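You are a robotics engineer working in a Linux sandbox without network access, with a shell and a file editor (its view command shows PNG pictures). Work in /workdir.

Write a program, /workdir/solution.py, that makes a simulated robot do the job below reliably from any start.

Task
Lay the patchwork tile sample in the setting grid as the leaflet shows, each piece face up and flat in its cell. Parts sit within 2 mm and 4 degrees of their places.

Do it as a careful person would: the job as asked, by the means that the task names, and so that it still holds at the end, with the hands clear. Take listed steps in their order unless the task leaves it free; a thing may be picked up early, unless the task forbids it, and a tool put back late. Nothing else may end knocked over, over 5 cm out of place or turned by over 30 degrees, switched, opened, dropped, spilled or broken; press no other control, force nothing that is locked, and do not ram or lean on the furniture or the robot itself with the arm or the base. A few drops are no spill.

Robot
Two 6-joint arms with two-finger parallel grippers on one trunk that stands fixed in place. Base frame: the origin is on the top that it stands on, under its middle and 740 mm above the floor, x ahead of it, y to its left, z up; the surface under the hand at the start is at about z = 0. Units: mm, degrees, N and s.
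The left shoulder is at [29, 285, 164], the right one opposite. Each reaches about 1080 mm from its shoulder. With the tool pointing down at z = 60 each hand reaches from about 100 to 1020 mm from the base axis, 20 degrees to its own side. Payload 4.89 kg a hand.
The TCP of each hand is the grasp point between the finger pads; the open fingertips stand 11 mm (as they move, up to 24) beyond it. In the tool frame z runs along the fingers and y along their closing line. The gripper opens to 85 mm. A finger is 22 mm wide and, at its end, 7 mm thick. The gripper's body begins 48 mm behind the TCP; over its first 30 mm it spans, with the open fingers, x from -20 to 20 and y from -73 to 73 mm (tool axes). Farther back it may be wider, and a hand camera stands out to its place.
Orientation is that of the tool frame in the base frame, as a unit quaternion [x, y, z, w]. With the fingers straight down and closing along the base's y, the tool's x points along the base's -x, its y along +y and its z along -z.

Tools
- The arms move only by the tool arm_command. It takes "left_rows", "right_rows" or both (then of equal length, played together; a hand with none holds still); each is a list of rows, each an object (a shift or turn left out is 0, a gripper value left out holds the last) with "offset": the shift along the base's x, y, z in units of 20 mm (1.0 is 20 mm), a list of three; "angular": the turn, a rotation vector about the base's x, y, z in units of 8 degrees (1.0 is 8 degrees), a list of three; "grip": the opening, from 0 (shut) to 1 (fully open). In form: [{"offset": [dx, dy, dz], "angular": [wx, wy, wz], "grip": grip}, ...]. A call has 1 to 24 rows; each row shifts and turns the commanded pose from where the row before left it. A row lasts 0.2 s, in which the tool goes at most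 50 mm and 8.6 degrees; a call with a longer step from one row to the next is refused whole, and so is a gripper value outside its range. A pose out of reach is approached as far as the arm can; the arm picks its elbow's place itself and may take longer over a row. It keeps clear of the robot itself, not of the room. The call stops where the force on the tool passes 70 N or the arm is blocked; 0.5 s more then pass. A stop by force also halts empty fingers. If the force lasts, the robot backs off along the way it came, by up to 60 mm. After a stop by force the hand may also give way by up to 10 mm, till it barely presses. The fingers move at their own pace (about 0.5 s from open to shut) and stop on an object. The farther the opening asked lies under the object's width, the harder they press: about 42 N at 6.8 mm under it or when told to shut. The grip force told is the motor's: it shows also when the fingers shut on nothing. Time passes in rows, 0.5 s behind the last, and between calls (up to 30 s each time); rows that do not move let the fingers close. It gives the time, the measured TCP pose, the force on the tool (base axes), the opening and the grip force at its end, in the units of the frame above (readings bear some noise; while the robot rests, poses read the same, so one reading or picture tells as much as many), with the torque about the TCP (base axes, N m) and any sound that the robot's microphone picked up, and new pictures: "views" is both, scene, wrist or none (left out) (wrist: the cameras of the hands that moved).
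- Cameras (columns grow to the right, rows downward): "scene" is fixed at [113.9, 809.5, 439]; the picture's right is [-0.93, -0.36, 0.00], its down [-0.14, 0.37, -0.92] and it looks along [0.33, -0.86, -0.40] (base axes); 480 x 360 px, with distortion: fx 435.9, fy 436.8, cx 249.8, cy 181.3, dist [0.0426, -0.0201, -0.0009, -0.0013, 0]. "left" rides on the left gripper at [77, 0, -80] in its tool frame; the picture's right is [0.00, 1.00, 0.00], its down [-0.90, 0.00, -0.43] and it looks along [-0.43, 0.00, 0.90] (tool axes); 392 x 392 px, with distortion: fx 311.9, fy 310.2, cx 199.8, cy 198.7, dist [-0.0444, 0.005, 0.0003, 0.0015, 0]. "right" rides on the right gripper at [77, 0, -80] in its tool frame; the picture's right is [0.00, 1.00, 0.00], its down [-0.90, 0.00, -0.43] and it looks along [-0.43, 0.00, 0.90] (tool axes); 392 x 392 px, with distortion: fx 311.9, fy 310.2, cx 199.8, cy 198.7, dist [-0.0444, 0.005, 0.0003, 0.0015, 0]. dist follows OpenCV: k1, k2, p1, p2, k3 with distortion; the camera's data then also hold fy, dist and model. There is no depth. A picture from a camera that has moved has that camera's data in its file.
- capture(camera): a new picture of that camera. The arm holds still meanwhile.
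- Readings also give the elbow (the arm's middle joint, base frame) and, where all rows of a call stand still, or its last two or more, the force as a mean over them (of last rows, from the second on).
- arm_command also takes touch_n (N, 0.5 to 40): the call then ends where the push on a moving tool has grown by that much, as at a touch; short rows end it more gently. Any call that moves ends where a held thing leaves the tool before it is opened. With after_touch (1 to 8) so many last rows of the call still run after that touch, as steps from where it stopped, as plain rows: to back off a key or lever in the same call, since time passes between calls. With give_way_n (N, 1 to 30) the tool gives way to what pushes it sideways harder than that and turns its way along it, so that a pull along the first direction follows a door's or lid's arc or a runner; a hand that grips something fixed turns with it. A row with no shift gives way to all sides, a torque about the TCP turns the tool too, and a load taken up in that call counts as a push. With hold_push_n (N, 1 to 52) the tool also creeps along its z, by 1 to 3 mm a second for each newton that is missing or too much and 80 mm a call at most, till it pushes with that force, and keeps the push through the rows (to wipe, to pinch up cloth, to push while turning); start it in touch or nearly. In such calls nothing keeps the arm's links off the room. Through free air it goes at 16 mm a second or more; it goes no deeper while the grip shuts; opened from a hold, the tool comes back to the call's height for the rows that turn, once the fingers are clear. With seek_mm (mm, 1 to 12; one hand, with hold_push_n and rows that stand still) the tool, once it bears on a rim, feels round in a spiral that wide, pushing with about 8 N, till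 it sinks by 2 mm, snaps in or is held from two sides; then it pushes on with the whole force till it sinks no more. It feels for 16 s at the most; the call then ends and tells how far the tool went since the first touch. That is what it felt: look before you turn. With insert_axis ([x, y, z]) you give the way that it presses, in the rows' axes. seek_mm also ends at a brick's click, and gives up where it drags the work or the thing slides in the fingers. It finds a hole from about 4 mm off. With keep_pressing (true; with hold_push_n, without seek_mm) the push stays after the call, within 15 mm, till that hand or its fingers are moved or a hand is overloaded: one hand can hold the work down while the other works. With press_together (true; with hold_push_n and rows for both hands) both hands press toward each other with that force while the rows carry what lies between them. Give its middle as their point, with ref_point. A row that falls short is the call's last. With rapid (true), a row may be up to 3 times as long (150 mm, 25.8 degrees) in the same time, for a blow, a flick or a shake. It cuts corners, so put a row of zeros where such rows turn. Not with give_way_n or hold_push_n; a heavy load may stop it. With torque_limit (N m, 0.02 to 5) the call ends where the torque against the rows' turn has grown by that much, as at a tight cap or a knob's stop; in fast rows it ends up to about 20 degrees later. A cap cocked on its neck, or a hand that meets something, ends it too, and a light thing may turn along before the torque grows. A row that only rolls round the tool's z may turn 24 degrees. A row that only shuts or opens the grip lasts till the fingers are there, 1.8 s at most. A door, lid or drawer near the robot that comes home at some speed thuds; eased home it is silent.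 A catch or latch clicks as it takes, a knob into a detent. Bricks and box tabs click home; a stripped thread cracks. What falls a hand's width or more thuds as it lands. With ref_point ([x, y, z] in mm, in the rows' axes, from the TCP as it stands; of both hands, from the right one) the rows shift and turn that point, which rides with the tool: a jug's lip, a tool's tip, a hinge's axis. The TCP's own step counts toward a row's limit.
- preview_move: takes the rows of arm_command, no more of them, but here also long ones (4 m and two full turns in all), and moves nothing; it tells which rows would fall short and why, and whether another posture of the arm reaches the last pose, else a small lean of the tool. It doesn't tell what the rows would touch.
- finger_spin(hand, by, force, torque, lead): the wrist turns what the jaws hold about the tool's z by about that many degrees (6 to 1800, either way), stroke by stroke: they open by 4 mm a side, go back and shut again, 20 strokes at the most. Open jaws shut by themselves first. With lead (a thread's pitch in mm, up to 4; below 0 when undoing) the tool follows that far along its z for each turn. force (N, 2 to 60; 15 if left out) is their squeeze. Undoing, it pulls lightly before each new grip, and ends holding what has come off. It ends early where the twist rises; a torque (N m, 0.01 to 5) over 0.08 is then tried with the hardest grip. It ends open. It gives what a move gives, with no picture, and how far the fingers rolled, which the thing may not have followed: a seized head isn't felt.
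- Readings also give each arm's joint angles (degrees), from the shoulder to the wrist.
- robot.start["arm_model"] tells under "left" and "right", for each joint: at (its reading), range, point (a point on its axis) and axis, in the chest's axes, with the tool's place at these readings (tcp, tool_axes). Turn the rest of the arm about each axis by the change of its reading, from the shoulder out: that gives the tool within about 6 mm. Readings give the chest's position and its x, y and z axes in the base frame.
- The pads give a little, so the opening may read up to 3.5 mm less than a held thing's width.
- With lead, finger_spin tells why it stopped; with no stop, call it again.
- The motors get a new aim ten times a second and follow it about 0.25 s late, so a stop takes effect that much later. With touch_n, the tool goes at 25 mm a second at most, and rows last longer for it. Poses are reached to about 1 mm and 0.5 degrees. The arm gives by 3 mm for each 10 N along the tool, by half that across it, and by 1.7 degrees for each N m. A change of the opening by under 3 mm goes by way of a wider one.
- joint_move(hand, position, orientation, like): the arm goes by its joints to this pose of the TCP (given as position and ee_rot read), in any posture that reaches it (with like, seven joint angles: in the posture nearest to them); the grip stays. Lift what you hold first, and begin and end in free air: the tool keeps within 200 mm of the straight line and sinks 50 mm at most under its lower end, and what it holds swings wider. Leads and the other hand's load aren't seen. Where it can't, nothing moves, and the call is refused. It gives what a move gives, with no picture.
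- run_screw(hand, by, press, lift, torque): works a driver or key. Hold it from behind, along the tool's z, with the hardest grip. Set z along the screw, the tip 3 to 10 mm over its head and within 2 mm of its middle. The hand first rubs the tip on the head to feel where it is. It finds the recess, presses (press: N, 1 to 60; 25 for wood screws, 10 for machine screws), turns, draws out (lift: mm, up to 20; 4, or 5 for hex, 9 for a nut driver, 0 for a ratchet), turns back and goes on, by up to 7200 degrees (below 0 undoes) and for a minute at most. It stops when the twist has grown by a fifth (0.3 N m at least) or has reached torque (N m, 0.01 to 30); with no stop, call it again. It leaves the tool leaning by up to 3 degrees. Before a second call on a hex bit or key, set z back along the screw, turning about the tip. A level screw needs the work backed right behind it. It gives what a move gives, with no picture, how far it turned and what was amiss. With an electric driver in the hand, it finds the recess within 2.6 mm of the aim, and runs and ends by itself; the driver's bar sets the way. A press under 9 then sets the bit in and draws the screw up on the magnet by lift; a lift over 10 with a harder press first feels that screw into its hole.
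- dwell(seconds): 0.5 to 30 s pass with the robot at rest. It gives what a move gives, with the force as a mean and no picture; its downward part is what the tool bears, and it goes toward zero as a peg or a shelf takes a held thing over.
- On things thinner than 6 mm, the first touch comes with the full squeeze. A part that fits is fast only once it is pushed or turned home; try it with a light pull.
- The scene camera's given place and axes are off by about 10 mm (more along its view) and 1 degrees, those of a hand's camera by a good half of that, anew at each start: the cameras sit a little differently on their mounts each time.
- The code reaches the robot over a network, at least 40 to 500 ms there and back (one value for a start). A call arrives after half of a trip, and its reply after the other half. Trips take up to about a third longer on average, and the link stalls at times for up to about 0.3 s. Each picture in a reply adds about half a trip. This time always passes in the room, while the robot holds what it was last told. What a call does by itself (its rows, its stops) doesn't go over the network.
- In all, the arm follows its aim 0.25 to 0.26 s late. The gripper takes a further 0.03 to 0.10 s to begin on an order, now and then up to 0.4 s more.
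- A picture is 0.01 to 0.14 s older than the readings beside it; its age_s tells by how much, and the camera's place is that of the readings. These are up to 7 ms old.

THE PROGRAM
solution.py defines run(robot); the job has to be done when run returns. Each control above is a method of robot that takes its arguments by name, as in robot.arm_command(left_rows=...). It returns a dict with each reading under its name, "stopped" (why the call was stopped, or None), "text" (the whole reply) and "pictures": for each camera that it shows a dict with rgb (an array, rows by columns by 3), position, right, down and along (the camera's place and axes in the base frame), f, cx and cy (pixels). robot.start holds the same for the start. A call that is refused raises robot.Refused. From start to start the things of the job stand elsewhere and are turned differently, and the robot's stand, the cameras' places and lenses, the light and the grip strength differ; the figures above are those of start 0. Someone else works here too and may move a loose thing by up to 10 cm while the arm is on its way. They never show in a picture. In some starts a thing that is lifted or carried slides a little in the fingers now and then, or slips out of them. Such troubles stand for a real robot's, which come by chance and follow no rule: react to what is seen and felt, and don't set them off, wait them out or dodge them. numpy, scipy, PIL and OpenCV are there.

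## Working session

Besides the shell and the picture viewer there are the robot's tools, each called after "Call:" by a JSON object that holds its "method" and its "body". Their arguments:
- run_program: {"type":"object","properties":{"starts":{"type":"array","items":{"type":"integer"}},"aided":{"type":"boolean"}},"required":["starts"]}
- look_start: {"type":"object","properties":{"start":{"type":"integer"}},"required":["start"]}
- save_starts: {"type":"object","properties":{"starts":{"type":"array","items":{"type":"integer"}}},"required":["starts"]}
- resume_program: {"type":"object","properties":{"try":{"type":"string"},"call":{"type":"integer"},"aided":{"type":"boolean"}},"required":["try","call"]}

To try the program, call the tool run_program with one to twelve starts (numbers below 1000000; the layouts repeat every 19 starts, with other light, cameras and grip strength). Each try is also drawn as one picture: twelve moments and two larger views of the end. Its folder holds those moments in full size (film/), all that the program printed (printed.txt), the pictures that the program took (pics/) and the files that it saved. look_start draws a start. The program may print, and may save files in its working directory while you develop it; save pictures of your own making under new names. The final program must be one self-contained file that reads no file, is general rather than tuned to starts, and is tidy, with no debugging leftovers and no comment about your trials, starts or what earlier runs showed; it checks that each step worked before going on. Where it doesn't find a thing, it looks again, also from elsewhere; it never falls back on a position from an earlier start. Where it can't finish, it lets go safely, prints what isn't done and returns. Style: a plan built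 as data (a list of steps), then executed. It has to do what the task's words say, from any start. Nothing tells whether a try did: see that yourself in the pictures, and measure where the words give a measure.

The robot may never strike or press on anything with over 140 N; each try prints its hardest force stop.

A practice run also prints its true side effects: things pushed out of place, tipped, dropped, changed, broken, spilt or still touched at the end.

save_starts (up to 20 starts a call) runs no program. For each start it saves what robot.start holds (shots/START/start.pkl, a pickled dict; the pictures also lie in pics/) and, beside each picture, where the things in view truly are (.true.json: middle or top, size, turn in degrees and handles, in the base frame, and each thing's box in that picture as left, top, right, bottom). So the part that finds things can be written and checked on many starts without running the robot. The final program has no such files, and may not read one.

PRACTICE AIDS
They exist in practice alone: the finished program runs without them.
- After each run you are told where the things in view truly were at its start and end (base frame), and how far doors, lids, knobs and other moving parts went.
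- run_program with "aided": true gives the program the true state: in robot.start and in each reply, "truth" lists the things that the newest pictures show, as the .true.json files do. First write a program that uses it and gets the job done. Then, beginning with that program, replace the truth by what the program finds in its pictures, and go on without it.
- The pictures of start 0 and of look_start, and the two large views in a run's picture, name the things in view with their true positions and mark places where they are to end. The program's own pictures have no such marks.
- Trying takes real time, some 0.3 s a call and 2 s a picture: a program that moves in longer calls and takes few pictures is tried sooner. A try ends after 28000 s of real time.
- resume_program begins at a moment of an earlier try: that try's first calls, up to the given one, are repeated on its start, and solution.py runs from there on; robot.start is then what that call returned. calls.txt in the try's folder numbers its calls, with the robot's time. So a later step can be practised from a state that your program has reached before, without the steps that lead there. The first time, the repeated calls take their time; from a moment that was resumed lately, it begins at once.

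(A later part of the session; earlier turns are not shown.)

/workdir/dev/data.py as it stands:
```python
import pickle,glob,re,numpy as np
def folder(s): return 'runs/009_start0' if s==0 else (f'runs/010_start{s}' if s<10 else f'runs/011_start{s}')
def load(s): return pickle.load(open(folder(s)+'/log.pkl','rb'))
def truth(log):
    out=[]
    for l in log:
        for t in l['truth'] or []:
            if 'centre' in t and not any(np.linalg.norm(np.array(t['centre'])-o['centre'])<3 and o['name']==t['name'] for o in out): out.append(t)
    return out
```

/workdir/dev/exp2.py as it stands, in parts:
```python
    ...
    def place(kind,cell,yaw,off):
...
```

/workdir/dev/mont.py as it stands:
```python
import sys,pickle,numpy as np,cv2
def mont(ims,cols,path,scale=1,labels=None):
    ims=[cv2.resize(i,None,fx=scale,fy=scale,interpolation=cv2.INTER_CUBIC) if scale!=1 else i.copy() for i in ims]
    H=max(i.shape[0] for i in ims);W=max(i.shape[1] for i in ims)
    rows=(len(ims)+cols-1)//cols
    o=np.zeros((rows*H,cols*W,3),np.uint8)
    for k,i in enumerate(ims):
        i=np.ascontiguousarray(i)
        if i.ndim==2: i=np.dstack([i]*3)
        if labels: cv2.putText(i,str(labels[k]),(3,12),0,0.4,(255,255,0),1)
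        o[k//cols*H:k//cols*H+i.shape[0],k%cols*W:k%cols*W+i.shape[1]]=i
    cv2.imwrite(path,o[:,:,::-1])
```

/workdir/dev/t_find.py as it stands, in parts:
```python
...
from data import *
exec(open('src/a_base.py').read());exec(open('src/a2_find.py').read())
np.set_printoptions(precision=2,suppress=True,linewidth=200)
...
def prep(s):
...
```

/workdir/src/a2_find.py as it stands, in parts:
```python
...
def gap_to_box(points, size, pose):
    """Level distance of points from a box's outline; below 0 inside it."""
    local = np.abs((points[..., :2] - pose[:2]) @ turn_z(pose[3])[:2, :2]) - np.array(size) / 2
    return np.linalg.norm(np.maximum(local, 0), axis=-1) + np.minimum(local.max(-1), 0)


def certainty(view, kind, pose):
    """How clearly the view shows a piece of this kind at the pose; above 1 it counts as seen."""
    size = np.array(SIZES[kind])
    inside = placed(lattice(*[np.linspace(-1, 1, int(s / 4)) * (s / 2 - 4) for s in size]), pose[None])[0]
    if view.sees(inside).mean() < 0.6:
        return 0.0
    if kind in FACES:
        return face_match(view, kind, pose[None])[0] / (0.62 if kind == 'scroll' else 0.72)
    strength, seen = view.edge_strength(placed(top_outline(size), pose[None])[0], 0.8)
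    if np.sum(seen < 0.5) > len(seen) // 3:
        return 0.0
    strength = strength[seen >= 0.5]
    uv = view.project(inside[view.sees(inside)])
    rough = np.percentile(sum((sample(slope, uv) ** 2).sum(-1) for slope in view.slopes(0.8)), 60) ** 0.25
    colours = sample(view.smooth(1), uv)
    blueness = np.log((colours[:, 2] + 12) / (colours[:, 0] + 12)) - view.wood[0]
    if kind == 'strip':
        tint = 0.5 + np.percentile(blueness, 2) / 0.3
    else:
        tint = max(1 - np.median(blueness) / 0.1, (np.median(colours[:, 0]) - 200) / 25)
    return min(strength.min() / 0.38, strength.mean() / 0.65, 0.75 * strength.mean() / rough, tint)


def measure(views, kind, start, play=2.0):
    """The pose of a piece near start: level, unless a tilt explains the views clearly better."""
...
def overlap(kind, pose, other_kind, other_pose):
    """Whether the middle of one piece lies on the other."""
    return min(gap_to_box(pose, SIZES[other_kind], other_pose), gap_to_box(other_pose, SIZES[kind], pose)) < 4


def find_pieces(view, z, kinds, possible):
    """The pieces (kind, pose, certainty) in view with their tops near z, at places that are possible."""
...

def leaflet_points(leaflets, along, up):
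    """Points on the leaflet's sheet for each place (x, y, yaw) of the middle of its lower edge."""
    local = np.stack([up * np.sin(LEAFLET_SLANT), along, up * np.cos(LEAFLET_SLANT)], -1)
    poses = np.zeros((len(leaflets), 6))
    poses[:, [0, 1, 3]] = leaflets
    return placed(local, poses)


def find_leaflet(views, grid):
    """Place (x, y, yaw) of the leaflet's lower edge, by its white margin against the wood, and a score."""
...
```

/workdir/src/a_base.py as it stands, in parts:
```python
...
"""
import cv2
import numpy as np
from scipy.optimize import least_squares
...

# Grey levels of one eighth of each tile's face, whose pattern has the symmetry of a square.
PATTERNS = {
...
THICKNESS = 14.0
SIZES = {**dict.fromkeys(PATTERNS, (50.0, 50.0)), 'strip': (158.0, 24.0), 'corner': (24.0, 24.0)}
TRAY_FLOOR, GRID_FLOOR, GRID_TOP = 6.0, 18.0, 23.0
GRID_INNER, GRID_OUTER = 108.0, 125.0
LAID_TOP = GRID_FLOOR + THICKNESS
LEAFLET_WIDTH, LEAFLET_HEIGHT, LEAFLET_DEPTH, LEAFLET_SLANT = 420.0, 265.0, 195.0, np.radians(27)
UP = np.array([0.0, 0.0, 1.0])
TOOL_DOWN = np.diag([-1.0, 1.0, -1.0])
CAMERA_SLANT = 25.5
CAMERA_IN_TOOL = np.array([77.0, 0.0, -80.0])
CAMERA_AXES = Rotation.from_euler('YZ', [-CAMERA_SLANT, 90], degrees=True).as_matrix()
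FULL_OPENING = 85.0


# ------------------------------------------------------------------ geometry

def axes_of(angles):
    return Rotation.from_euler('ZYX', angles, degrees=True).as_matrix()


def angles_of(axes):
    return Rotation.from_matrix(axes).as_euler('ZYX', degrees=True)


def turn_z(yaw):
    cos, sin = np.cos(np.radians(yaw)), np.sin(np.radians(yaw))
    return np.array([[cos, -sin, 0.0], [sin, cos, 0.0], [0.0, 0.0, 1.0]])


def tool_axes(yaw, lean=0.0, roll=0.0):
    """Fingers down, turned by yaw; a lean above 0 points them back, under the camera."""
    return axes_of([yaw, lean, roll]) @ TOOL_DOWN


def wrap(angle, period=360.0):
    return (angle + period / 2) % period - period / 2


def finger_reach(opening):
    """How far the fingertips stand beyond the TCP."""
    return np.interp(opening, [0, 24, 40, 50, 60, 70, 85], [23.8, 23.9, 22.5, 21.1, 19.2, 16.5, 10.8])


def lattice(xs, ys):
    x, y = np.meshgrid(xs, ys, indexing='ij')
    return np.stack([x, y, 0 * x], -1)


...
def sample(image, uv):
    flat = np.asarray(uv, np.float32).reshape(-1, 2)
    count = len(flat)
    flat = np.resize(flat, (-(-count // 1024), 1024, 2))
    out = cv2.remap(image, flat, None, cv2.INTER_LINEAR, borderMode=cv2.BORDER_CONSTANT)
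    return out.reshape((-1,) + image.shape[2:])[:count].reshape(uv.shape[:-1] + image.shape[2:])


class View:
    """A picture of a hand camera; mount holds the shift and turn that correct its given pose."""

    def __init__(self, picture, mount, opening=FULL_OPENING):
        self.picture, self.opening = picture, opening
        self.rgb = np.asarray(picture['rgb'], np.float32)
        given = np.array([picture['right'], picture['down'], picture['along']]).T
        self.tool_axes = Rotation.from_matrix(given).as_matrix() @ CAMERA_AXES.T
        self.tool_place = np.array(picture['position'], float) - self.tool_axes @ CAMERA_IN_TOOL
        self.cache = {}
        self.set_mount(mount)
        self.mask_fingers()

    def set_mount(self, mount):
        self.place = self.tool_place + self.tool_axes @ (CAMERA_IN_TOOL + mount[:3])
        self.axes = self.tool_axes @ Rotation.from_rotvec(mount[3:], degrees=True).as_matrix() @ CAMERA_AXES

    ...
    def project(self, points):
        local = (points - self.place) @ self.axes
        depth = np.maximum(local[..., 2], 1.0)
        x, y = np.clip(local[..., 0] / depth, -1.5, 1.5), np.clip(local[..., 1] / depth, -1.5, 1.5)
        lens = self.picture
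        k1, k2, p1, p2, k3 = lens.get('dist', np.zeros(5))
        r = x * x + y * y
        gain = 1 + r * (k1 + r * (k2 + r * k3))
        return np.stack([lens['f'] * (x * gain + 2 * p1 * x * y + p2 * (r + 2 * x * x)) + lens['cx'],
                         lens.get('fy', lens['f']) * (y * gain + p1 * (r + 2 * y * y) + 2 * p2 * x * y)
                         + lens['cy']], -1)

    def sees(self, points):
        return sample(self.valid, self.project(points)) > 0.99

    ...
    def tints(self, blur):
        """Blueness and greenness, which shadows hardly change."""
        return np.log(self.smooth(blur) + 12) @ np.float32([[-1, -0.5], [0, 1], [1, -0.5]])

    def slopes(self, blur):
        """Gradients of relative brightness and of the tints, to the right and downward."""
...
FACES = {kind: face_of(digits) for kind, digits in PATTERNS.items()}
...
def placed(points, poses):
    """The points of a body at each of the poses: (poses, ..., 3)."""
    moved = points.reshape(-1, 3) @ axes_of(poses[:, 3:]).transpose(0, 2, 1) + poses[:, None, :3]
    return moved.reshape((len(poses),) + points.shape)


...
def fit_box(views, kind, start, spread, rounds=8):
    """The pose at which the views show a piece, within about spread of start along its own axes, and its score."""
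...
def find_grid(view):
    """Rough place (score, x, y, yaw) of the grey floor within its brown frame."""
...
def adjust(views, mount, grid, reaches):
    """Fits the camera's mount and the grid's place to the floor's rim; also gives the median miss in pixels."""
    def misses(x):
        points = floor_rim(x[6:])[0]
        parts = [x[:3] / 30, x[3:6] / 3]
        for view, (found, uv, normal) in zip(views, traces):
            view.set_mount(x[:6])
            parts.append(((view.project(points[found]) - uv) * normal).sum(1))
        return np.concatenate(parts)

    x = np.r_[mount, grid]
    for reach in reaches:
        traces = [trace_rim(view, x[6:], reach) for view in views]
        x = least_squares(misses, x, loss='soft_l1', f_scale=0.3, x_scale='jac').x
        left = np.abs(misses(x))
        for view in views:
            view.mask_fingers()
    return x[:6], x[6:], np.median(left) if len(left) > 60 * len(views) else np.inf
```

View /workdir/tmp/a.png

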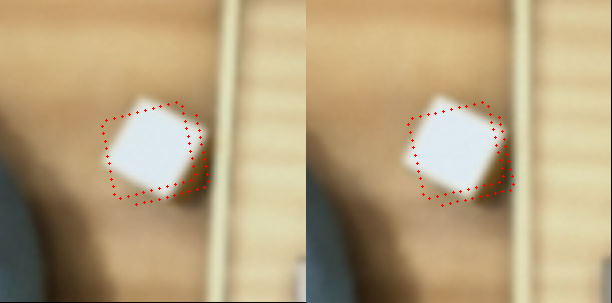

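```bash
cd /workdir && python3 - <<'E'
s=open('src/a2_find.py').read()
s=s.replace("""        tint = max(1 - np.median(blueness) / 0.1, (np.median(colours[:, 0]) - 200) / 25)
""","""        glare = np.median(colours[:, 0]) / min(1.05 * np.median(view.rgb[::8, ::8, 0]), 215)
        tint = max(1 - np.median(blueness) / 0.1, 1 + 5 * (glare - 1))
""")
s=s.replace('''def leaflet_points''','''def bare_wood(view, points):
    """Which points on the table the view shows well, and which of those are plain, empty wood."""
    rays = view.place - points
    shown = view.sees(points) & (np.linalg.norm(rays[..., :2], axis=-1) < rays[..., 2])
    contrast = sum((slope ** 2).sum(-1) for slope in view.slopes(0.8)) ** 0.25
    foreign = np.linalg.norm((view.tints(1.5) - view.wood) * [1, 2.5], axis=-1)
    marks = cv2.dilate(np.maximum(contrast / 0.75, foreign / 0.3).astype(np.float32), np.ones((3, 3)))
    return shown, sample(marks, view.project(points)) < 1


def leaflet_points''')
open('src/a2_find.py','w').write(s)
s=open('src/a_base.py').read()
s=s.replace("""    def __init__(self, picture, mount, opening=FULL_OPENING):
        self.picture, self.opening = picture, opening
""","""    def __init__(self, picture, mount, opening=FULL_OPENING, wood=None):
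        self.picture, self.opening, self.wood = picture, opening, wood
""")
s=s.replace("""        local = (points - self.place) @ self.axes
""","""        local = np.float32(points - self.place) @ np.float32(self.axes)
""").replace("""        k1, k2, p1, p2, k3 = lens.get('dist', np.zeros(5))""","""        k1, k2, p1, p2, k3 = map(float, lens.get('dist', np.zeros(5)))""")
s=s.replace("x = least_squares(misses, x, loss='soft_l1', f_scale=0.3, x_scale='jac').x","x = least_squares(misses, x, jac=lambda x: slopes(x), loss='soft_l1', f_scale=0.3).x")
s=s.replace("""    x = np.r_[mount, grid]
    for reach""","""    def slopes(x):
        return np.transpose([(misses(x + step) - misses(x - step)) / 0.1 for step in 0.05 * np.eye(9)])

    x = np.r_[mount, grid]
    for reach""").replace("jac=lambda x: slopes(x), loss='soft_l1', f_scale=0.3)","slopes, loss='soft_l1', f_scale=0.3, ftol=1e-4)")
s=s.replace("import cv2\nimport numpy as np","from collections import namedtuple\nfrom dataclasses import dataclass, field\n\nimport cv2\nimport numpy as np")
s=s.replace("""# Grey levels""","""# The leaflet's steps. A cell is the middle of a piece's place in the grid, x away from the robot and y to its
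# left; turn is the direction of a strip's length.
Step = namedtuple('Step', 'place kind cell turn')
PLAN = [
    Step('far row, left', 'star', (54, 54), 0),
    Step('far row, middle', 'flower', (54, 0), 0),
    Step('far row, right', 'diamond', (54, -54), 0),
    Step('middle row, left', 'diamond', (0, 54), 0),
    Step('centre', 'scroll', (0, 0), 0),
    Step('middle row, right', 'wheel', (0, -54), 0),
    Step('near row, left', 'flower', (-54, 54), 0),
    Step('near row, middle', 'wheel', (-54, 0), 0),
    Step('near row, right', 'star', (-54, -54), 0),
    Step('far border', 'strip', (95, 0), 90),
    Step('left border', 'strip', (0, 95), 0),
    Step('right border', 'strip', (0, -95), 0),
    Step('near border', 'strip', (-95, 0), 90),
    Step('far left corner', 'corner', (95, 95), 0),
    Step('far right corner', 'corner', (95, -95), 0),
    Step('near left corner', 'corner', (-95, 95), 0),
    Step('near right corner', 'corner', (-95, -95), 0),
]

# Grey levels""")
s=s.replace("""FULL_OPENING = 85.0
""","""FULL_OPENING = 85.0
WRIST_LENGTH, WRIST_OFFSET = 242.0, 134.0
# Balls (x, y, z, radius) in the tool frame that enclose the hand, its camera and the wrist.
HAND = np.array([(0, 42, 0, 20), (0, -42, 0, 20), (0, 50, -45, 25), (0, -50, -45, 25), (0, 0, -80, 45),
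                 (0, 0, -130, 47), (0, 0, -185, 48), (0, 0, -242, 60), (77, 0, -92, 32)], float)
# The rail on the wall: its distance behind the middle of the grid, its height and its radius.
RAIL = (384.0, 235.0, 10.0)
TRAVEL_HEIGHT = 75.0


class Setback(Exception):
    \"\"\"A move or a check did not work out; the step may be tried again.\"\"\"
""")
open('src/a_base.py','w').write(s)
E
cat > src/b_arm.py <<'E'

# ------------------------------------------------------------------ arms

def raised(pose, height):
    return pose + np.r_[0, 0, height, 0, 0, 0]


def camera_at(place, yaw, lean):
    """The tool pose that puts its camera at this place."""
    return np.r_[place - tool_axes(yaw, lean) @ CAMERA_IN_TOOL, yaw, lean, 0]


def along(poses, stride, swing, ticks=None):
    """Poses on the straight legs through the given ones, at most stride and swing apart."""
    legs = np.diff(poses, axis=0)
    lengths = np.maximum(np.linalg.norm(legs[:, :3], axis=1) / stride, np.abs(legs[:, 3:]).sum(1) / swing)
    counts = np.maximum(1, np.ceil(lengths)).astype(int)
    return np.vstack([start + np.outer(np.arange(1, count + 1) / count, leg)
                      for start, leg, count in zip(poses, legs, counts)])


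class Arm:
    """One arm. A tool pose is [x, y, z, yaw, lean, roll]; aim is the pose last commanded."""

    def __init__(self, robot, name):
        self.robot, self.name = robot, name
        self.side = 1 if name == 'left' else -1
        self.base = np.array(robot.start['arm_model'][name]['point'][0][:2])
        self.mount, self.bias, self.wood = np.zeros(6), np.zeros(3), None
        self.aim = np.zeros(6)
        self.read(robot.start)
        self.aim = self.pose.copy()

    def read(self, reply):
        axes = Rotation.from_quat(reply[self.name + '_ee_rot']).as_matrix()
        self.pose = np.r_[reply[self.name + '_position'], angles_of(axes @ TOOL_DOWN)]
        self.pose[3] = self.aim[3] + wrap(self.pose[3] - self.aim[3])
        self.opening = reply[self.name + '_grip_width']
        self.stopped = reply.get('stopped')

    def rows(self, poses, opening=None):
        poses = np.vstack([self.aim, poses])
        turns = Rotation.from_euler('ZYX', poses[:, 3:], degrees=True)
        grip = {} if opening is None else {'grip': float(np.clip(opening / FULL_OPENING, 0, 1))}
        return [{'offset': (shift / 20).tolist(), 'angular': (turn / 8).tolist(), **grip} for shift, turn
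                in zip(np.diff(poses[:, :3], axis=0), (turns[1:] * turns[:-1].inv()).as_rotvec(degrees=True))]

    def play(self, poses, opening=None, **options):
        """Runs through the poses, one a row; tells whether the tool got to the last of them."""
        for first in range(0, len(poses), 24):
            part = poses[first:first + 24]
            reply = self.robot.arm_command(**{self.name + '_rows': self.rows(part, opening)}, **options)
            self.aim[3] = (self.aim[3] + part[-1, 3]) / 2
            self.read(reply)
            miss = self.pose - part[-1]
            if self.stopped or np.linalg.norm(miss[:3]) > 8 or np.abs(miss[3:]).max() > 2:
                self.aim = self.pose.copy()
                return False
            self.aim = part[-1] + 0.25 * miss
        return True

    def go(self, *poses, opening=None, **options):
        """Moves along straight legs through the poses, easing into the last one."""
        path = np.vstack([self.aim, along(np.vstack([self.aim, *poses]), 40, 8)])
        tail = path[-2] + np.outer([0.45, 0.73, 0.89, 0.97, 1], path[-1] - path[-2])
        return self.play(np.vstack([path[1:-1], tail]), opening, **options)

    def settle(self, pose, within, tries=8):
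        """Nudges the tool until it reads within a little of the pose."""
        for _ in range(tries):
            miss = pose - self.pose
            if np.linalg.norm(miss[:3]) < within or not self.play(self.aim + np.outer([0.3, 0.5, 0.6], miss)):
                break

    def touch_down(self, depth):
        """Lowers the tool by up to depth; tells whether it met something on the way."""
        return not self.play(along(np.array([self.aim, raised(self.aim, -depth)]), 1.5, 8), touch_n=2.5)

    def grip(self, opening):
        self.play(self.aim[None].copy(), opening)

    def reaches(self, poses):
        rows = self.rows(along(np.vstack([self.aim, poses]), 150, 60))
        return len(rows) <= 24 and 'every row is in reach' in self.robot.preview_move(
            **{self.name + '_rows': rows})['text']

    def twist(self, pose):
        """How far the last joint is turned at a tool pose; infinite where the wrist is too near the arm's base."""
        wrist = (pose[:3] - WRIST_LENGTH * tool_axes(*pose[3:])[:, 2])[:2] - self.base
        if np.linalg.norm(wrist) < 240:
            return np.inf
        heading = np.arctan2(wrist[1], wrist[0]) + self.side * np.arcsin(WRIST_OFFSET / np.linalg.norm(wrist))
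        return abs(pose[3] - np.degrees(heading))

    def look(self):
        picture = self.robot.capture(camera=self.name)['pictures'][self.name]
        return View({**picture, 'position': picture['position'] + self.bias}, self.mount, self.opening, self.wood)

E
cat > src/c_bench.py <<'E'

# ------------------------------------------------------------------ what lies on the bench

@dataclass(eq=False)
class Piece:
    kind: str
    pose: np.ndarray
    certainty: float
    urgent: bool = False
    failed: list = field(default_factory=list)

    @property
    def size(self):
        return SIZES[self.kind]

    @property
    def period(self):
        return 180 if self.kind == 'strip' else 90

    @property
    def tilt(self):
        return np.hypot(*self.pose[4:])


@dataclass
class Grip:
    """A tool pose at a piece. A square grip holds its top edge squarely and is fit for laying it."""
    pose: np.ndarray
    opening: float
    square: bool
    cost: float

    @property
    def near(self):
        return raised(self.pose, 30)

    @property
    def far(self):
        return self.near - np.r_[70 * tool_axes(*self.pose[3:])[:, 2], 0, 0, 0]


def lowest_tip(opening, lean):
    """How far below the TCP the lowest corner of a fingertip is."""
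    return finger_reach(opening) * np.cos(np.radians(lean)) + 10 * abs(np.sin(np.radians(lean)))


class Bench:
    """The grid, the leaflet, the pieces and the free room between them."""
    CELL = 3.0

    def __init__(self):
        self.grid = self.leaflet = None
        self.loose, self.laid = [], []
        self.floor = lattice(np.arange(0, 750, self.CELL), np.arange(-720, 720, self.CELL)) + TRAY_FLOOR * UP
        self.bare = np.zeros(self.floor.shape[:2], bool)

    def cell(self, step):
        middle = self.grid[:2] + turn_z(self.grid[2])[:2, :2] @ step.cell
        return np.r_[middle, LAID_TOP, self.grid[2] + step.turn, 0, 0]

    def gap_to_grid(self, points):
        return gap_to_box(points, (2 * GRID_OUTER,) * 2, np.r_[self.grid[:2], 0, self.grid[2]])

    def gap_to_leaflet(self, points):
        """Distance of points from the wedge that the leaflet and its stand fill."""
        u, v, z = np.moveaxis((points - np.r_[self.leaflet[:2], 0]) @ turn_z(self.leaflet[2]), -1, 0)
        front = z * np.sin(LEAFLET_SLANT) - u * np.cos(LEAFLET_SLANT)
        profile = np.maximum(front, np.maximum(z - LEAFLET_HEIGHT, u - LEAFLET_DEPTH))
        return np.hypot(np.maximum(profile, 0), np.maximum(np.abs(v) - LEAFLET_WIDTH / 2, 0))

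    def clearance(self, poses):
        """The least room between the hand and the leaflet or the rail over these tool poses."""
        balls = placed(HAND[:, :3] @ TOOL_DOWN, np.atleast_2d(poses))
        gaps = np.hypot(balls[..., 0] - self.grid[0] - RAIL[0], balls[..., 2] - RAIL[1]) - RAIL[2]
        if self.leaflet is not None:
            gaps = np.minimum(gaps, self.gap_to_leaflet(balls))
        return (gaps - HAND[:, 3]).min()

    def observe(self, view, kinds=tuple(SIZES), z=17.0, on_grid=False):
        """Adds the pieces that the view shows to those known, and gives them."""
        def possible(pose):
            rays = view.place + np.outer(np.linspace(0, 1, 16), pose[:3] - view.place)
            return (self.gap_to_leaflet(rays).min() > 0 and (on_grid or self.gap_to_grid(pose) > 0)
                    and not any(np.hypot(*(pose - laid.pose)[:2]) < 6 for laid in self.laid))

        shown, bare = bare_wood(view, self.floor)
        self.bare[shown] = bare[shown]
        seen = []
        for kind, pose, sure in find_pieces(view, z, kinds, possible):
            rivals = [old for old in self.loose if overlap(kind, pose, old.kind, old.pose)]
            better = [old for old in rivals if old.certainty > sure + (old.kind == kind) * 0.15]
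            if not better:
                self.loose = [old for old in self.loose if old not in rivals]
                self.loose.append(Piece(kind, pose, sure, any(old.urgent for old in rivals)))
            seen.append(better[0] if better else self.loose[-1])
        return seen

    def grip(self, piece, yaw, lean, shift=0.0):
        """The grip on a piece at this yaw and lean, shifted along the piece."""
        width, skew = piece.size[1], np.radians(abs(wrap(yaw - piece.pose[3], piece.period)))
        square = skew < 0.01 and lean <= 10 and shift == 0 and piece.tilt < 5
        depth = 5 + 0.12 * lean if square else 10.5
        spot = piece.pose[:3] + shift * axes_of(piece.pose[3:])[:, 0]
        pad = tool_axes(yaw, lean) @ [-min(8, lean / 4), 0, finger_reach(width) - 3]
        pose = np.r_[spot[:2] - pad[:2], max(spot[2] - depth, 3) + lowest_tip(width, lean), yaw, lean, 0]
        span = width * np.cos(skew) + min(piece.size[0], 50) * np.sin(skew)
        others = [p for p in self.loose + self.laid if p is not piece and p.pose[2] > spot[2] - depth - 1]
        for slack in (13, 7):
            opening = min(span + slack, FULL_OPENING)
            tips = lattice(np.linspace(-12, 12 + 14 * np.tan(np.radians(lean)), 5),
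                           np.outer([-1, 1], [opening / 2, opening / 2 + 9]).ravel()) @ turn_z(yaw).T + spot
            room = min([gap_to_box(tips, p.size, p.pose).min() for p in others]
                       + [self.gap_to_grid(tips).min() if spot[2] - depth < GRID_TOP else np.inf])
            if room > 3:
                break
        cost = 10 * (not square) + lean / 8 + np.degrees(skew) / 6 + abs(shift) / 15 + 4 * np.clip(3 - room, 0, 10)
        return Grip(pose, opening, square, cost)

    def grips(self, piece, arm):
        """The grips on a piece that may be in reach of the arm, the best first."""
        found = []
        for turn in range(-270, 271, 15):
            yaw = wrap(piece.pose[3], 180) + turn
            if piece.kind == 'strip' and abs(wrap(turn, 180)) > 15:
                continue
            for shift in (0, -35, 35) if piece.kind == 'strip' else (0,):
                for lean in range(0, 61, 10):
                    grip = self.grip(piece, yaw, lean, shift)
                    twist, room = arm.twist(grip.pose), self.clearance([grip.pose, grip.near, grip.far])
                    if twist < 160 and room > 4:
                        grip.cost += twist / 60 + max(0, 25 - room) / 4
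                        grip.cost += sum(12 * (abs(wrap(yaw - y, 180)) < 20) + 4 * (lean == l) for y, l in piece.failed)
                        found.append((grip, shift))
        return sorted(found, key=lambda item: item[0].cost)

    def free_spots(self, piece, arm):
        """Level poses for a piece on bare wood within easy reach of the arm, the best first."""
        free = self.bare & (self.gap_to_grid(self.floor) > 5) & (self.gap_to_leaflet(self.floor) > 60)
        for other in self.loose:
            if other is not piece:
                free &= gap_to_box(self.floor, other.size, other.pose) > 8
        room = cv2.distanceTransform(free.astype(np.uint8), cv2.DIST_L2, 5) * self.CELL
        spots = self.floor[::3, ::3].reshape(-1, 3)
        radius = np.linalg.norm(spots[:, :2] - arm.base, axis=1)
        spots = spots[(radius > 270) & (radius < 650) & (spots[:, 0] > 140) & (spots[:, 0] < self.grid[0] + 260)]
        spine = np.linspace(-0.5, 0.5, 9) * (piece.size[0] - piece.size[1])
        found = []
        for yaw in range(0, 180, 15) if piece.kind == 'strip' else (0,):
            points = spots[:, None] + np.outer(spine, turn_z(yaw)[:, 0]) - self.floor[0, 0]
            spare = sample(room, points[..., [1, 0]] / self.CELL).min(1) - 0.71 * piece.size[1]
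            costs = (np.linalg.norm(spots[:, :2] - arm.pose[:2], axis=1) / 40 + np.maximum(0, 14 - spare)
                     + 3 * np.maximum(0, 3 - spare) + 4 * (spots[:, 0] > self.grid[0] + 130))
            found += [(costs[k], np.r_[spots[k, :2], THICKNESS, yaw, 0, 0]) for k in np.argsort(costs)[:150]]
        best = []
        for _, pose in sorted(found, key=lambda item: item[0]):
            if all(np.linalg.norm((pose - other)[:4]) > 25 for other in best):
                best.append(pose)
        return best[:12]

E
cat > src/d_job.py <<'E'

# ------------------------------------------------------------------ the job

class Hold:
    """How a piece sits in the fingers."""

    def __init__(self, piece, tool_place, axes):
        self.piece = piece
        self.offset = (piece.pose[:3] - tool_place) @ axes
        self.axes = axes.T @ axes_of(piece.pose[3:])

    def piece_pose(self, tool_place, axes):
        return np.r_[tool_place + axes @ self.offset, angles_of(axes @ self.axes)]

    def tool_pose(self, place, yaw, lean):
        """The tool pose that brings the middle of the piece's top to this place."""
        return np.r_[place - tool_axes(yaw, lean) @ self.offset, yaw, lean, 0]

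    def upright(self):
        """The lean of the tool at which the piece is level, and the piece's yaw against the tool's."""
        normal = TOOL_DOWN @ self.axes[:, 2]
        lean = -np.degrees(np.arctan2(normal[0], normal[2]))
        return lean, angles_of(tool_axes(0, lean) @ self.axes)[0]


class Job:
    def __init__(self, robot):
        self.robot, self.bench = robot, Bench()
        self.arms = [Arm(robot, 'left'), Arm(robot, 'right')]
        self.arm, self.hold = self.arms[0], None

    # ---- moving about

    def routes(self, goal):
        """Ways from the tool's pose to the goal: straight, round the leaflet, or by a point in the open."""
        arm, grid = self.arm, self.bench.grid
        ends = [raised(pose, max(0, TRAVEL_HEIGHT - pose[2])) for pose in (arm.aim, goal)]
        gates = [[np.r_[grid[0] + 70, pose[1] + 40 * np.sign(pose[1] - grid[1]), pose[2:]]]
                 if pose[0] > grid[0] + 130 else [] for pose in ends]
        hub = np.r_[280, 190 * arm.side, max(ends[0][2], ends[1][2])]
        middles = [[], [np.r_[hub, (ends[0][3:] + ends[1][3:]) / 2]], [np.r_[hub, end[3:]] for end in ends]]
        return [[ends[0], *gates[0], *middle, *gates[1], ends[1], goal] for middle in middles]

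    def way_to(self, goal, *onward):
        """The first route to the goal that is clear and in reach, as are the poses after it; else None."""
        for route in self.routes(goal):
            path = along(np.vstack([self.arm.aim, *route, *onward]), 20, 10)
            least = min(2, self.bench.clearance(self.arm.aim) - 2)
            if self.bench.clearance(path) > least and self.arm.reaches([*route, *onward]):
                kept = [pose for pose, last in zip(route, [self.arm.aim] + route) if np.abs(pose - last).max() > 0.5]
                return kept or [goal]
        return None

    def move(self, *poses, **options):
        """Moves the working arm and checks that it arrived with what it holds."""
        arrived = self.arm.go(*poses, **options)
        self.check_hold()
        if not arrived:
            raise Setback(f'the {self.arm.name} arm stopped short ({self.arm.stopped})')

    def travel(self, goal, **options):
        """Moves to the goal if there is a way; tells whether there was."""
        route = self.way_to(goal)
        if route:
            self.move(*route, **options)
        return bool(route)

    def check_hold(self):
        if self.hold and self.arm.stopped:
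            self.arm.play(np.tile(self.arm.aim, (2, 1)))
        if self.hold and self.arm.opening < self.hold.piece.size[1] - 4.5:
            piece, self.hold = self.hold.piece, None
            self.fallen = piece, self.arm.pose[:2].copy()
            raise Setback(f'the {piece.kind} piece slipped from the fingers')

    def park(self):
        side = self.arm.side
        if not self.travel(np.r_[400, side * max(450, 400 + side * self.bench.grid[1]), 260, 0, 0, 0]):
            raise Setback(f'the {self.arm.name} arm finds no way to its resting place')

    def use(self, arm):
        if arm is not self.arm:
            self.park()
            self.arm = arm

    # ---- looking

    def locate_grid(self):
        for arm in self.arms:
            arm.go(np.r_[min(arm.pose[0], 400), arm.pose[1], 275, 0, 0, 0], opening=FULL_OPENING)
        self.arms[1].go(np.r_[400, -450, 275, 0, 0, 0])
        for x, y in ((320, 0), (320, -170), (320, 170), (230, -90), (230, 90), (400, -90), (400, 90)):
            self.move(camera_at(np.r_[x, y, 380], 0, CAMERA_SLANT))
            score, *place = find_grid(self.arm.look())
            if score > 0.4:
                self.bench.grid = np.array(place)
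                return
        raise Setback('the setting grid is not in sight')

    def calibrate(self):
        """Measures the grid and how the working arm's camera sits, from views of the grid's floor."""
        arm, grid = self.arm, self.bench.grid
        arm.bias, pictures, gaps = np.zeros(3), [], []
        for yaw, lean, ahead, z in ((0, CAMERA_SLANT, -20, 290), (70, 20, -40, 260), (90, 0, 20, 150), (45, 0, 45, 150),
                                    (0, 0, -90, 180), (-45, 0, 45, 150), (-135, 0, 45, 150), (-110, 15, -55, 260)):
            yaw *= arm.side
            if self.travel(camera_at(np.r_[grid[:2], z] + ahead * turn_z(yaw)[:, 0], yaw, lean)):
                view = arm.look()
                pictures.append(view.picture)
                gaps.append(arm.pose[:3] - view.tool_place)
        if len(pictures) < 5:
            raise Setback(f'the {arm.name} camera cannot be brought over the grid')
        arm.bias = np.mean(gaps, 0)
        views = [View({**picture, 'position': picture['position'] + arm.bias}, arm.mount) for picture in pictures]
        mount, grid, _ = adjust([view for view in views if view.place[2] > 220], arm.mount, grid, (18, 8, 3))
        for view in views:
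            view.set_mount(mount)
        mount, grid, miss = adjust(views, mount, grid, (8, 3, 2))
        if miss > 0.5:
            raise Setback(f'the views of the {arm.name} camera do not agree on the grid')
        arm.mount, self.bench.grid = mount, grid

    def lookouts(self):
        """Tool poses for viewing the working arm's half of the bench: the usual ones, and those for its nooks."""
        (x, y, _), side = self.bench.grid, self.arm.side
        usual = [((x - 140, y + 80 * side, 380), 0, CAMERA_SLANT), ((290, 300 * side, 380), 0, 40),
                 ((x - 10, y + 330 * side, 380), 0, CAMERA_SLANT), ((x + 60, y + 220 * side, 370), 0, CAMERA_SLANT),
                 ((x + 100, y + 350 * side, 360), 0, 10)]
        nooks = [(np.r_[self.arm.base + 235 * turn_z(yaw * side)[:2, 0], 195], yaw * side, 55) for yaw in (-65, -20, 25)]
        nooks += [((220, 60 * side, 260), 0, 40), ((x - 20, y + 480 * side, 370), 0, CAMERA_SLANT),
                  ((x + 160, y + 350 * side, 260), 0, 0), ((x + 40, y + 60 * side, 300), 0, 10)]
        return [[camera_at(np.array(place), yaw, lean) for place, yaw, lean in poses] for poses in (usual, nooks)]

    def survey(self):
        views = []
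        for arm in self.arms:
            self.use(arm)
            self.calibrate()
            own = [arm.look() for pose in self.lookouts()[0] if self.travel(pose)]
            arm.wood = np.median(np.vstack([view.tints(1.5)[view.valid > 0][::16] for view in own]), 0)
            for view in own:
                view.wood = arm.wood
            views += own
        self.bench.leaflet, score = find_leaflet(views, self.bench.grid)
        if score < 0.03:
            raise Setback('the leaflet, which the hands must keep clear of, is not in sight')
        for view in views:
            self.bench.observe(view)

    def find(self, kind):
        """A loose piece of this kind; if none is known, both arms look round for one."""
        def known():
            pieces = [piece for piece in self.bench.loose if piece.kind == kind]
            return max(pieces, default=None,
                       key=lambda p: (p.urgent, min(p.certainty, 1.3) - 0.2 * len(p.failed), -self.bench.gap_to_grid(p.pose)))

        for arm in self.arms[::1 if kind in FACES else -1]:
            if not known():
                self.use(arm)
                usual, nooks = self.lookouts()
                for pose in nooks + usual:
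                    if not known() and self.travel(pose, opening=FULL_OPENING):
                        self.bench.observe(arm.look())
        if not known():
            raise LookupError(f'no {kind} piece is in sight')
        return known()

    def confirm(self, piece, views):
        """Measures the piece anew in close views; if it is not there, notes what is."""
        pose = measure(views, piece.kind, piece.pose)
        sure = certainty(views[-1], piece.kind, pose)
        if sure < 0.85:
            self.bench.loose.remove(piece)
            for other in self.bench.observe(views[-1], z=piece.pose[2], on_grid=piece.pose[2] > GRID_TOP):
                other.urgent |= piece.urgent and other.kind == piece.kind
            raise Setback(f'the {piece.kind} piece is not where it was')
        rests = np.array([0, TRAY_FLOOR]) + THICKNESS
        level = rests[np.abs(rests - pose[2]).argmin()]
        if not pose[4:].any() and abs(level - pose[2]) < 3.5:
            pose = fit_box(views, piece.kind, np.r_[pose[:2], level, pose[3:]], [1, 1, 0, 1, 0, 0], rounds=5)[0]
        piece.pose, piece.certainty = pose, sure

    # ---- handling

    def choose_grip(self, piece):
        """The best grip on the piece that an arm reaches, with the way there."""
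        for arm in sorted(self.arms, key=lambda arm: np.linalg.norm(piece.pose[:2] - arm.base)
                          - 150 * (arm is self.arm)):
            self.use(arm)
            for grip, shift in self.bench.grips(piece, arm)[:70]:
                route = self.way_to(grip.far, grip.near, grip.pose)
                if route:
                    return grip, shift, route
        raise Setback(f'no hand reaches the {piece.kind} piece')

    def take(self, piece):
        """Looks at the piece twice on the way down, grips and lifts it; gives the grip."""
        grip, shift, route = self.choose_grip(piece)
        arm, views = self.arm, []
        skew, lean = grip.pose[3] - piece.pose[3], grip.pose[4]
        for _ in range(2):
            self.move(*route, opening=grip.opening)
            views.append(arm.look())
            self.confirm(piece, views)
            grip = self.bench.grip(piece, piece.pose[3] + skew, lean, shift)
            route = [grip.near]
        piece.failed.append((grip.pose[3], lean))
        if arm.go(grip.pose, opening=grip.opening, touch_n=4) and grip.square:
            arm.settle(grip.pose, 0.8, 4)
        if arm.pose[2] - grip.pose[2] > (1.8 if grip.square else 6):
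            raise Setback(f'the fingers do not get down beside the {piece.kind} piece')
        arm.grip(piece.size[1] - 8)
        if arm.opening < piece.size[1] - 4:
            raise Setback(f'the fingers missed the {piece.kind} piece')
        grip.square &= arm.opening < piece.size[1] + 2
        self.bench.loose.remove(piece)
        self.hold = Hold(piece, arm.pose[:3], tool_axes(*arm.pose[3:]))
        self.move(grip.near)
        return grip

    def let_go(self):
        self.hold = None
        self.arm.grip(self.arm.opening + 7)

    def set_down(self):
        """Puts the held piece on a free spot, from where it can be gripped squarely."""
        arm, hold, piece = self.arm, self.hold, self.hold.piece
        lean = arm.aim[4]
        attitude = axes_of(hold.piece_pose(np.zeros(3), tool_axes(0, lean))[3:])
        height = TRAY_FLOOR + 6 + np.abs(attitude[2]) @ [piece.size[0] / 2, piece.size[1] / 2, THICKNESS]
        for spot in self.bench.free_spots(piece, arm):
            if piece.kind == 'strip':
                yaws = wrap(spot[3] - angles_of(attitude)[0], 180) + np.array([-180, 0, 180])
            else:
                yaws = arm.aim[3] + np.arange(-120, 121, 30)
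            poses = [hold.tool_pose(np.r_[spot[:2], height], yaw, lean) for yaw in yaws]
            poses = [pose for pose in poses if arm.twist(pose) < 150]
            for pose in sorted(poses, key=lambda pose: abs(pose[3] - arm.aim[3]))[:4]:
                route = self.way_to(pose, raised(pose, -12))
                if route:
                    self.move(*route)
                    arm.touch_down(18)
                    self.check_hold()
                    rest = hold.piece_pose(arm.pose[:3], tool_axes(*arm.pose[3:]))
                    self.let_go()
                    self.bench.loose.append(Piece(piece.kind, np.r_[rest[:2], 17, rest[3], 0, 0], 1.0, urgent=True))
                    self.move(raised(arm.aim, 30))
                    return
        raise Setback(f'there is no free spot for the {piece.kind} piece')

    def release_pose(self, step, yaw):
        """The tool pose at which the held piece is level over its cell, the fingertips just above its neighbours."""
        lean, skew = self.hold.upright()
        cell = self.bench.cell(step)
        yaw += wrap(cell[3] - skew - yaw, self.hold.piece.period)
        pose = self.hold.tool_pose(np.r_[cell[:2], GRID_TOP + 0.7 + THICKNESS], yaw, lean)
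        return raised(pose, max(0, LAID_TOP + 1 + lowest_tip(self.arm.opening, lean) - pose[2]))

    def put_in(self, step):
        """Carries the held piece over its cell, checks how it sits in the fingers, lowers it and lets go."""
        arm, piece = self.arm, self.hold.piece
        poses = [self.release_pose(step, yaw) for yaw in np.arange(-180, 181, piece.period) + step.turn]
        for pose in sorted(poses, key=arm.twist):
            route = self.way_to(raised(pose, 12), pose) if arm.twist(pose) < 160 else None
            if route:
                break
        else:
            raise Setback(f'the {arm.name} hand does not reach the cell')
        self.move(*route)
        view = arm.look()
        expected = self.hold.piece_pose(view.tool_place, view.tool_axes)
        expected[3] = pose[3] + wrap(expected[3] - pose[3], piece.period)
        expected[4:] = 0
        piece.pose = fit_box([view], piece.kind, expected, [2.5, 1, 1.5, 1, 2, 0.5])[0]
        if certainty(view, piece.kind, piece.pose) < 0.7:
            raise Setback(f'the {piece.kind} piece does not sit squarely in the fingers')
        self.hold = Hold(piece, view.tool_place, view.tool_axes)
        pose = self.release_pose(step, pose[3])
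        if abs(pose[4] - arm.aim[4]) > 8:
            raise Setback(f'the {piece.kind} piece has turned in the fingers')
        if arm.go(pose, touch_n=4):
            arm.settle(pose, 0.55)
        self.check_hold()
        if np.linalg.norm((arm.pose - pose)[:3]) > 2.5:
            raise Setback('something is in the way in the cell')
        self.let_go()
        self.move(raised(arm.aim, 30))

    def height_in_cell(self, middle):
        """Feels with shut fingers how far the piece stands above a laid one."""
        arm = self.arm
        tips = LAID_TOP + finger_reach(0)
        self.move(np.r_[middle[:2], tips + 9, arm.aim[3], 0, 0], opening=0)
        arm.touch_down(13)
        return arm.pose[2] - tips

    def seat(self, step):
        """Checks by eye and touch that the piece lies flat in its cell, and eases it in if it rests on a rib."""
        arm, cell = self.arm, self.bench.cell(step)
        above = np.r_[cell[:2], 125 if step.kind == 'strip' else 90, arm.aim[3], 0, 0]
        for attempt in range(5):
            self.move(above, opening=SIZES[step.kind][1] + 25)
            view = arm.look()
            pose = measure([view], step.kind, cell, 1.5)
            miss = np.r_[(cell - pose)[:2], 0, cell[3] - pose[3], 0, 0]
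            if certainty(view, step.kind, pose) < 0.6 or np.linalg.norm(miss[:2]) > 7:
                self.fallen = Piece(step.kind, cell, 1.0), cell[:2]
                raise Setback(f'the {step.kind} piece is not in its cell')
            if self.height_in_cell(cell) < 1.3:
                self.move(raised(arm.aim, 25))
                return
            stir = [np.r_[radius * turn_z(angle)[:2, 0], 0, 0, 0, 0]
                    for radius, angle in zip(np.linspace(0, 1 + attempt, 12), range(0, 720, 60))]
            arm.play(np.vstack([arm.aim + np.outer([0, 0.25, 0.5, 0.75], miss), arm.aim + miss + stir]), hold_push_n=4)
            arm.aim = arm.pose.copy()
            self.move(raised(arm.aim, 25))
        raise LookupError(f'the {step.kind} piece does not sink into its cell')

    def recover(self):
        """Frees the hand after a setback and looks for a piece that fell."""
        arm = self.arm
        if self.hold:
            self.set_down()
        elif arm.pose[2] < TRAVEL_HEIGHT - 10:
            self.move(raised(arm.aim, 30))
        if self.fallen:
            (piece, place), self.fallen = self.fallen, None
            for shift, lean in (((0, 0), CAMERA_SLANT), ((-90, 0), 0), ((90, 0), 45), ((0, 90), CAMERA_SLANT), ((0, -90), CAMERA_SLANT)):
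                if self.travel(camera_at(np.r_[place + shift, 250], 0, lean), opening=FULL_OPENING):
                    known, view = [p.pose for p in self.bench.loose], arm.look()
                    for z in (17.0, 36.0):
                        for seen in self.bench.observe(view, (piece.kind,), z, on_grid=z > GRID_TOP):
                            if all(np.hypot(*(seen.pose - pose)[:2]) > 8 for pose in known):
                                seen.urgent = True
                                return

    def lay(self, step):
        """Does one step of the plan, with further tries after setbacks."""
        self.fallen = None
        for _ in range(14):
            try:
                self.recover()
                if not self.take(self.find(step.kind)).square:
                    self.set_down()
                    continue
                self.put_in(step)
                self.seat(step)
                self.bench.laid.append(Piece(step.kind, self.bench.cell(step), 1.0))
                return
            except Setback as setback:
                print(f'{step.place}: {setback}')
        raise LookupError('too many setbacks')


def run(robot):
    job, left = Job(robot), list(PLAN)
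    try:
        job.locate_grid()
        job.survey()
        while left:
            job.lay(left[0])
            left.pop(0)
    except (Setback, LookupError, robot.Refused) as reason:
        print(f'Stopped: {reason}.')
    try:
        job.recover()
        job.park()
    except (Setback, robot.Refused) as reason:
        print(f'While clearing the hands: {reason}.')
    print('Not done: ' + '; '.join(f'{step.kind}, {step.place}' for step in left) if left else 'All pieces are laid.')
E
cat > dev/footer.py <<'E'


# ======== dev instrumentation
import pickle, time, traceback, builtins
np.set_printoptions(precision=1,suppress=True,linewidth=220)
LOG=[]; TXT=[]
def say(*a): TXT.append(' '.join(map(str,a)))
def print(*a): say('!!',*a); builtins.print(*a)
def _wrap(cls,name,after):
    f=getattr(cls,name)
    def g(self,*a,**k):
        r=f(self,*a,**k); after(self,r,*a,**k); return r
    setattr(cls,name,g)
def _look(self,v):
    v.n=len(LOG); LOG.append(dict(cam=self.name,pic=v.picture,mount=self.mount.copy(),wood=self.wood,opening=self.opening,pose=self.pose.copy(),tag=[f.name for f in traceback.extract_stack()[-5:-2]]))
_wrap(Arm,'look',_look)
def _play(self,r,poses,opening=None,**k):
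    if not r and 'touch_n' not in k: say('  astray',self.name,poses[-1],self.pose,self.stopped)
_wrap(Arm,'play',_play)
_wrap(Job,'calibrate',lambda s,r:say('cal',s.arm.name,s.arm.mount,s.arm.bias,np.round(s.bench.grid,2).tolist()))
_wrap(Job,'survey',lambda s,r:(say('leaflet',s.bench.leaflet,len(s.bench.loose),[(p.kind,*map(int,p.pose[:4]),round(float(p.certainty),1)) for p in s.bench.loose]),LOG.append(dict(tag=['bare'],bare=s.bench.bare.copy()))))
_wrap(Job,'choose_grip',lambda s,r,p:say(' grip',p.kind,s.arm.name,r[0].pose,'open',round(r[0].opening),'sq',r[0].square,'cost',round(r[0].cost,1),'legs',len(r[2])))
_wrap(Job,'take',lambda s,r,p:say(' took',p.pose,round(float(p.certainty),2),'w',s.arm.opening))
_wrap(Job,'set_down',lambda s,r:say(' set down',s.bench.loose[-1].pose))
_wrap(Job,'height_in_cell',lambda s,r,c:say(' height',round(r,2)))
_wrap(Job,'lay',lambda s,r,st:say('LAID',st.place,'t',round(time.time()-T0)))
_cert=certainty
def certainty(view,kind,pose):
    r=_cert(view,kind,pose); who=traceback.extract_stack(limit=2)[0].name
    if who in('confirm','put_in','seat'):
        say('   ',who,'pic',view.n,pose,round(float(r),2),*(('inhand',(pose[:3]-view.tool_place)@view.tool_axes) if who=='put_in' else ()))
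        LOG[view.n]['fit']=(kind,pose.copy(),who)
    return r
_run=run
def run(robot):
    global T0
    T0=time.time()
    try: _run(robot)
    finally:
        pickle.dump(LOG,open('log.pkl','wb')); open('trace.txt','w').write('\n'.join(TXT)+'\n')
E
cat > dev/build.sh <<'E'
#!/bin/bash
cd /workdir; cat src/a_base.py src/a2_find.py src/b_arm.py src/c_bench.py src/d_job.py > solution.py
[ "$1" = dev ] && cat dev/footer.py >> solution.py
python3 -m py_compile solution.py && wc -l solution.py
E
chmod +x dev/build.sh; dev/build.sh dev
cat > dev/t_bare.py <<'E'
import sys;sys.path.insert(0,'dev')
from t_find import *
from mont import mont
exec(open('src/b_arm.py').read());exec(open('src/c_bench.py').read())
ims=[]
for s in (0,3,6,9,12,15):
    L,V,g=prep(s); B=Bench()
    for k,v in enumerate(V):
        if k%4==0: wood=np.median(np.concatenate([u.tints(1.5)[::4,::4][u.valid[::4,::4]>0] for u in V[k:k+4]]),0)
        v.wood=wood
        shown,bare=bare_wood(v,B.floor); B.bare[shown]=bare[shown]
    ims.append(B.bare[::-1,::-1].astype(np.uint8)*200)
mont(ims,3,'tmp/a.png')
print(adjust([View(l['pic'],np.zeros(6)) for l in L if l['tag']=='cal' and l['cam']=='left'],np.zeros(6),g+[4,3,1],(18,8,3)))
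E
python3 dev/t_bare.py
```

```text
1193 solution.py
(array([ 0.67, -7.08, 10.29, -0.38, -0.47,  0.06]), array([298.53,  -4.8 ,  -0.24]), np.float64(0.11444674749665015))
```

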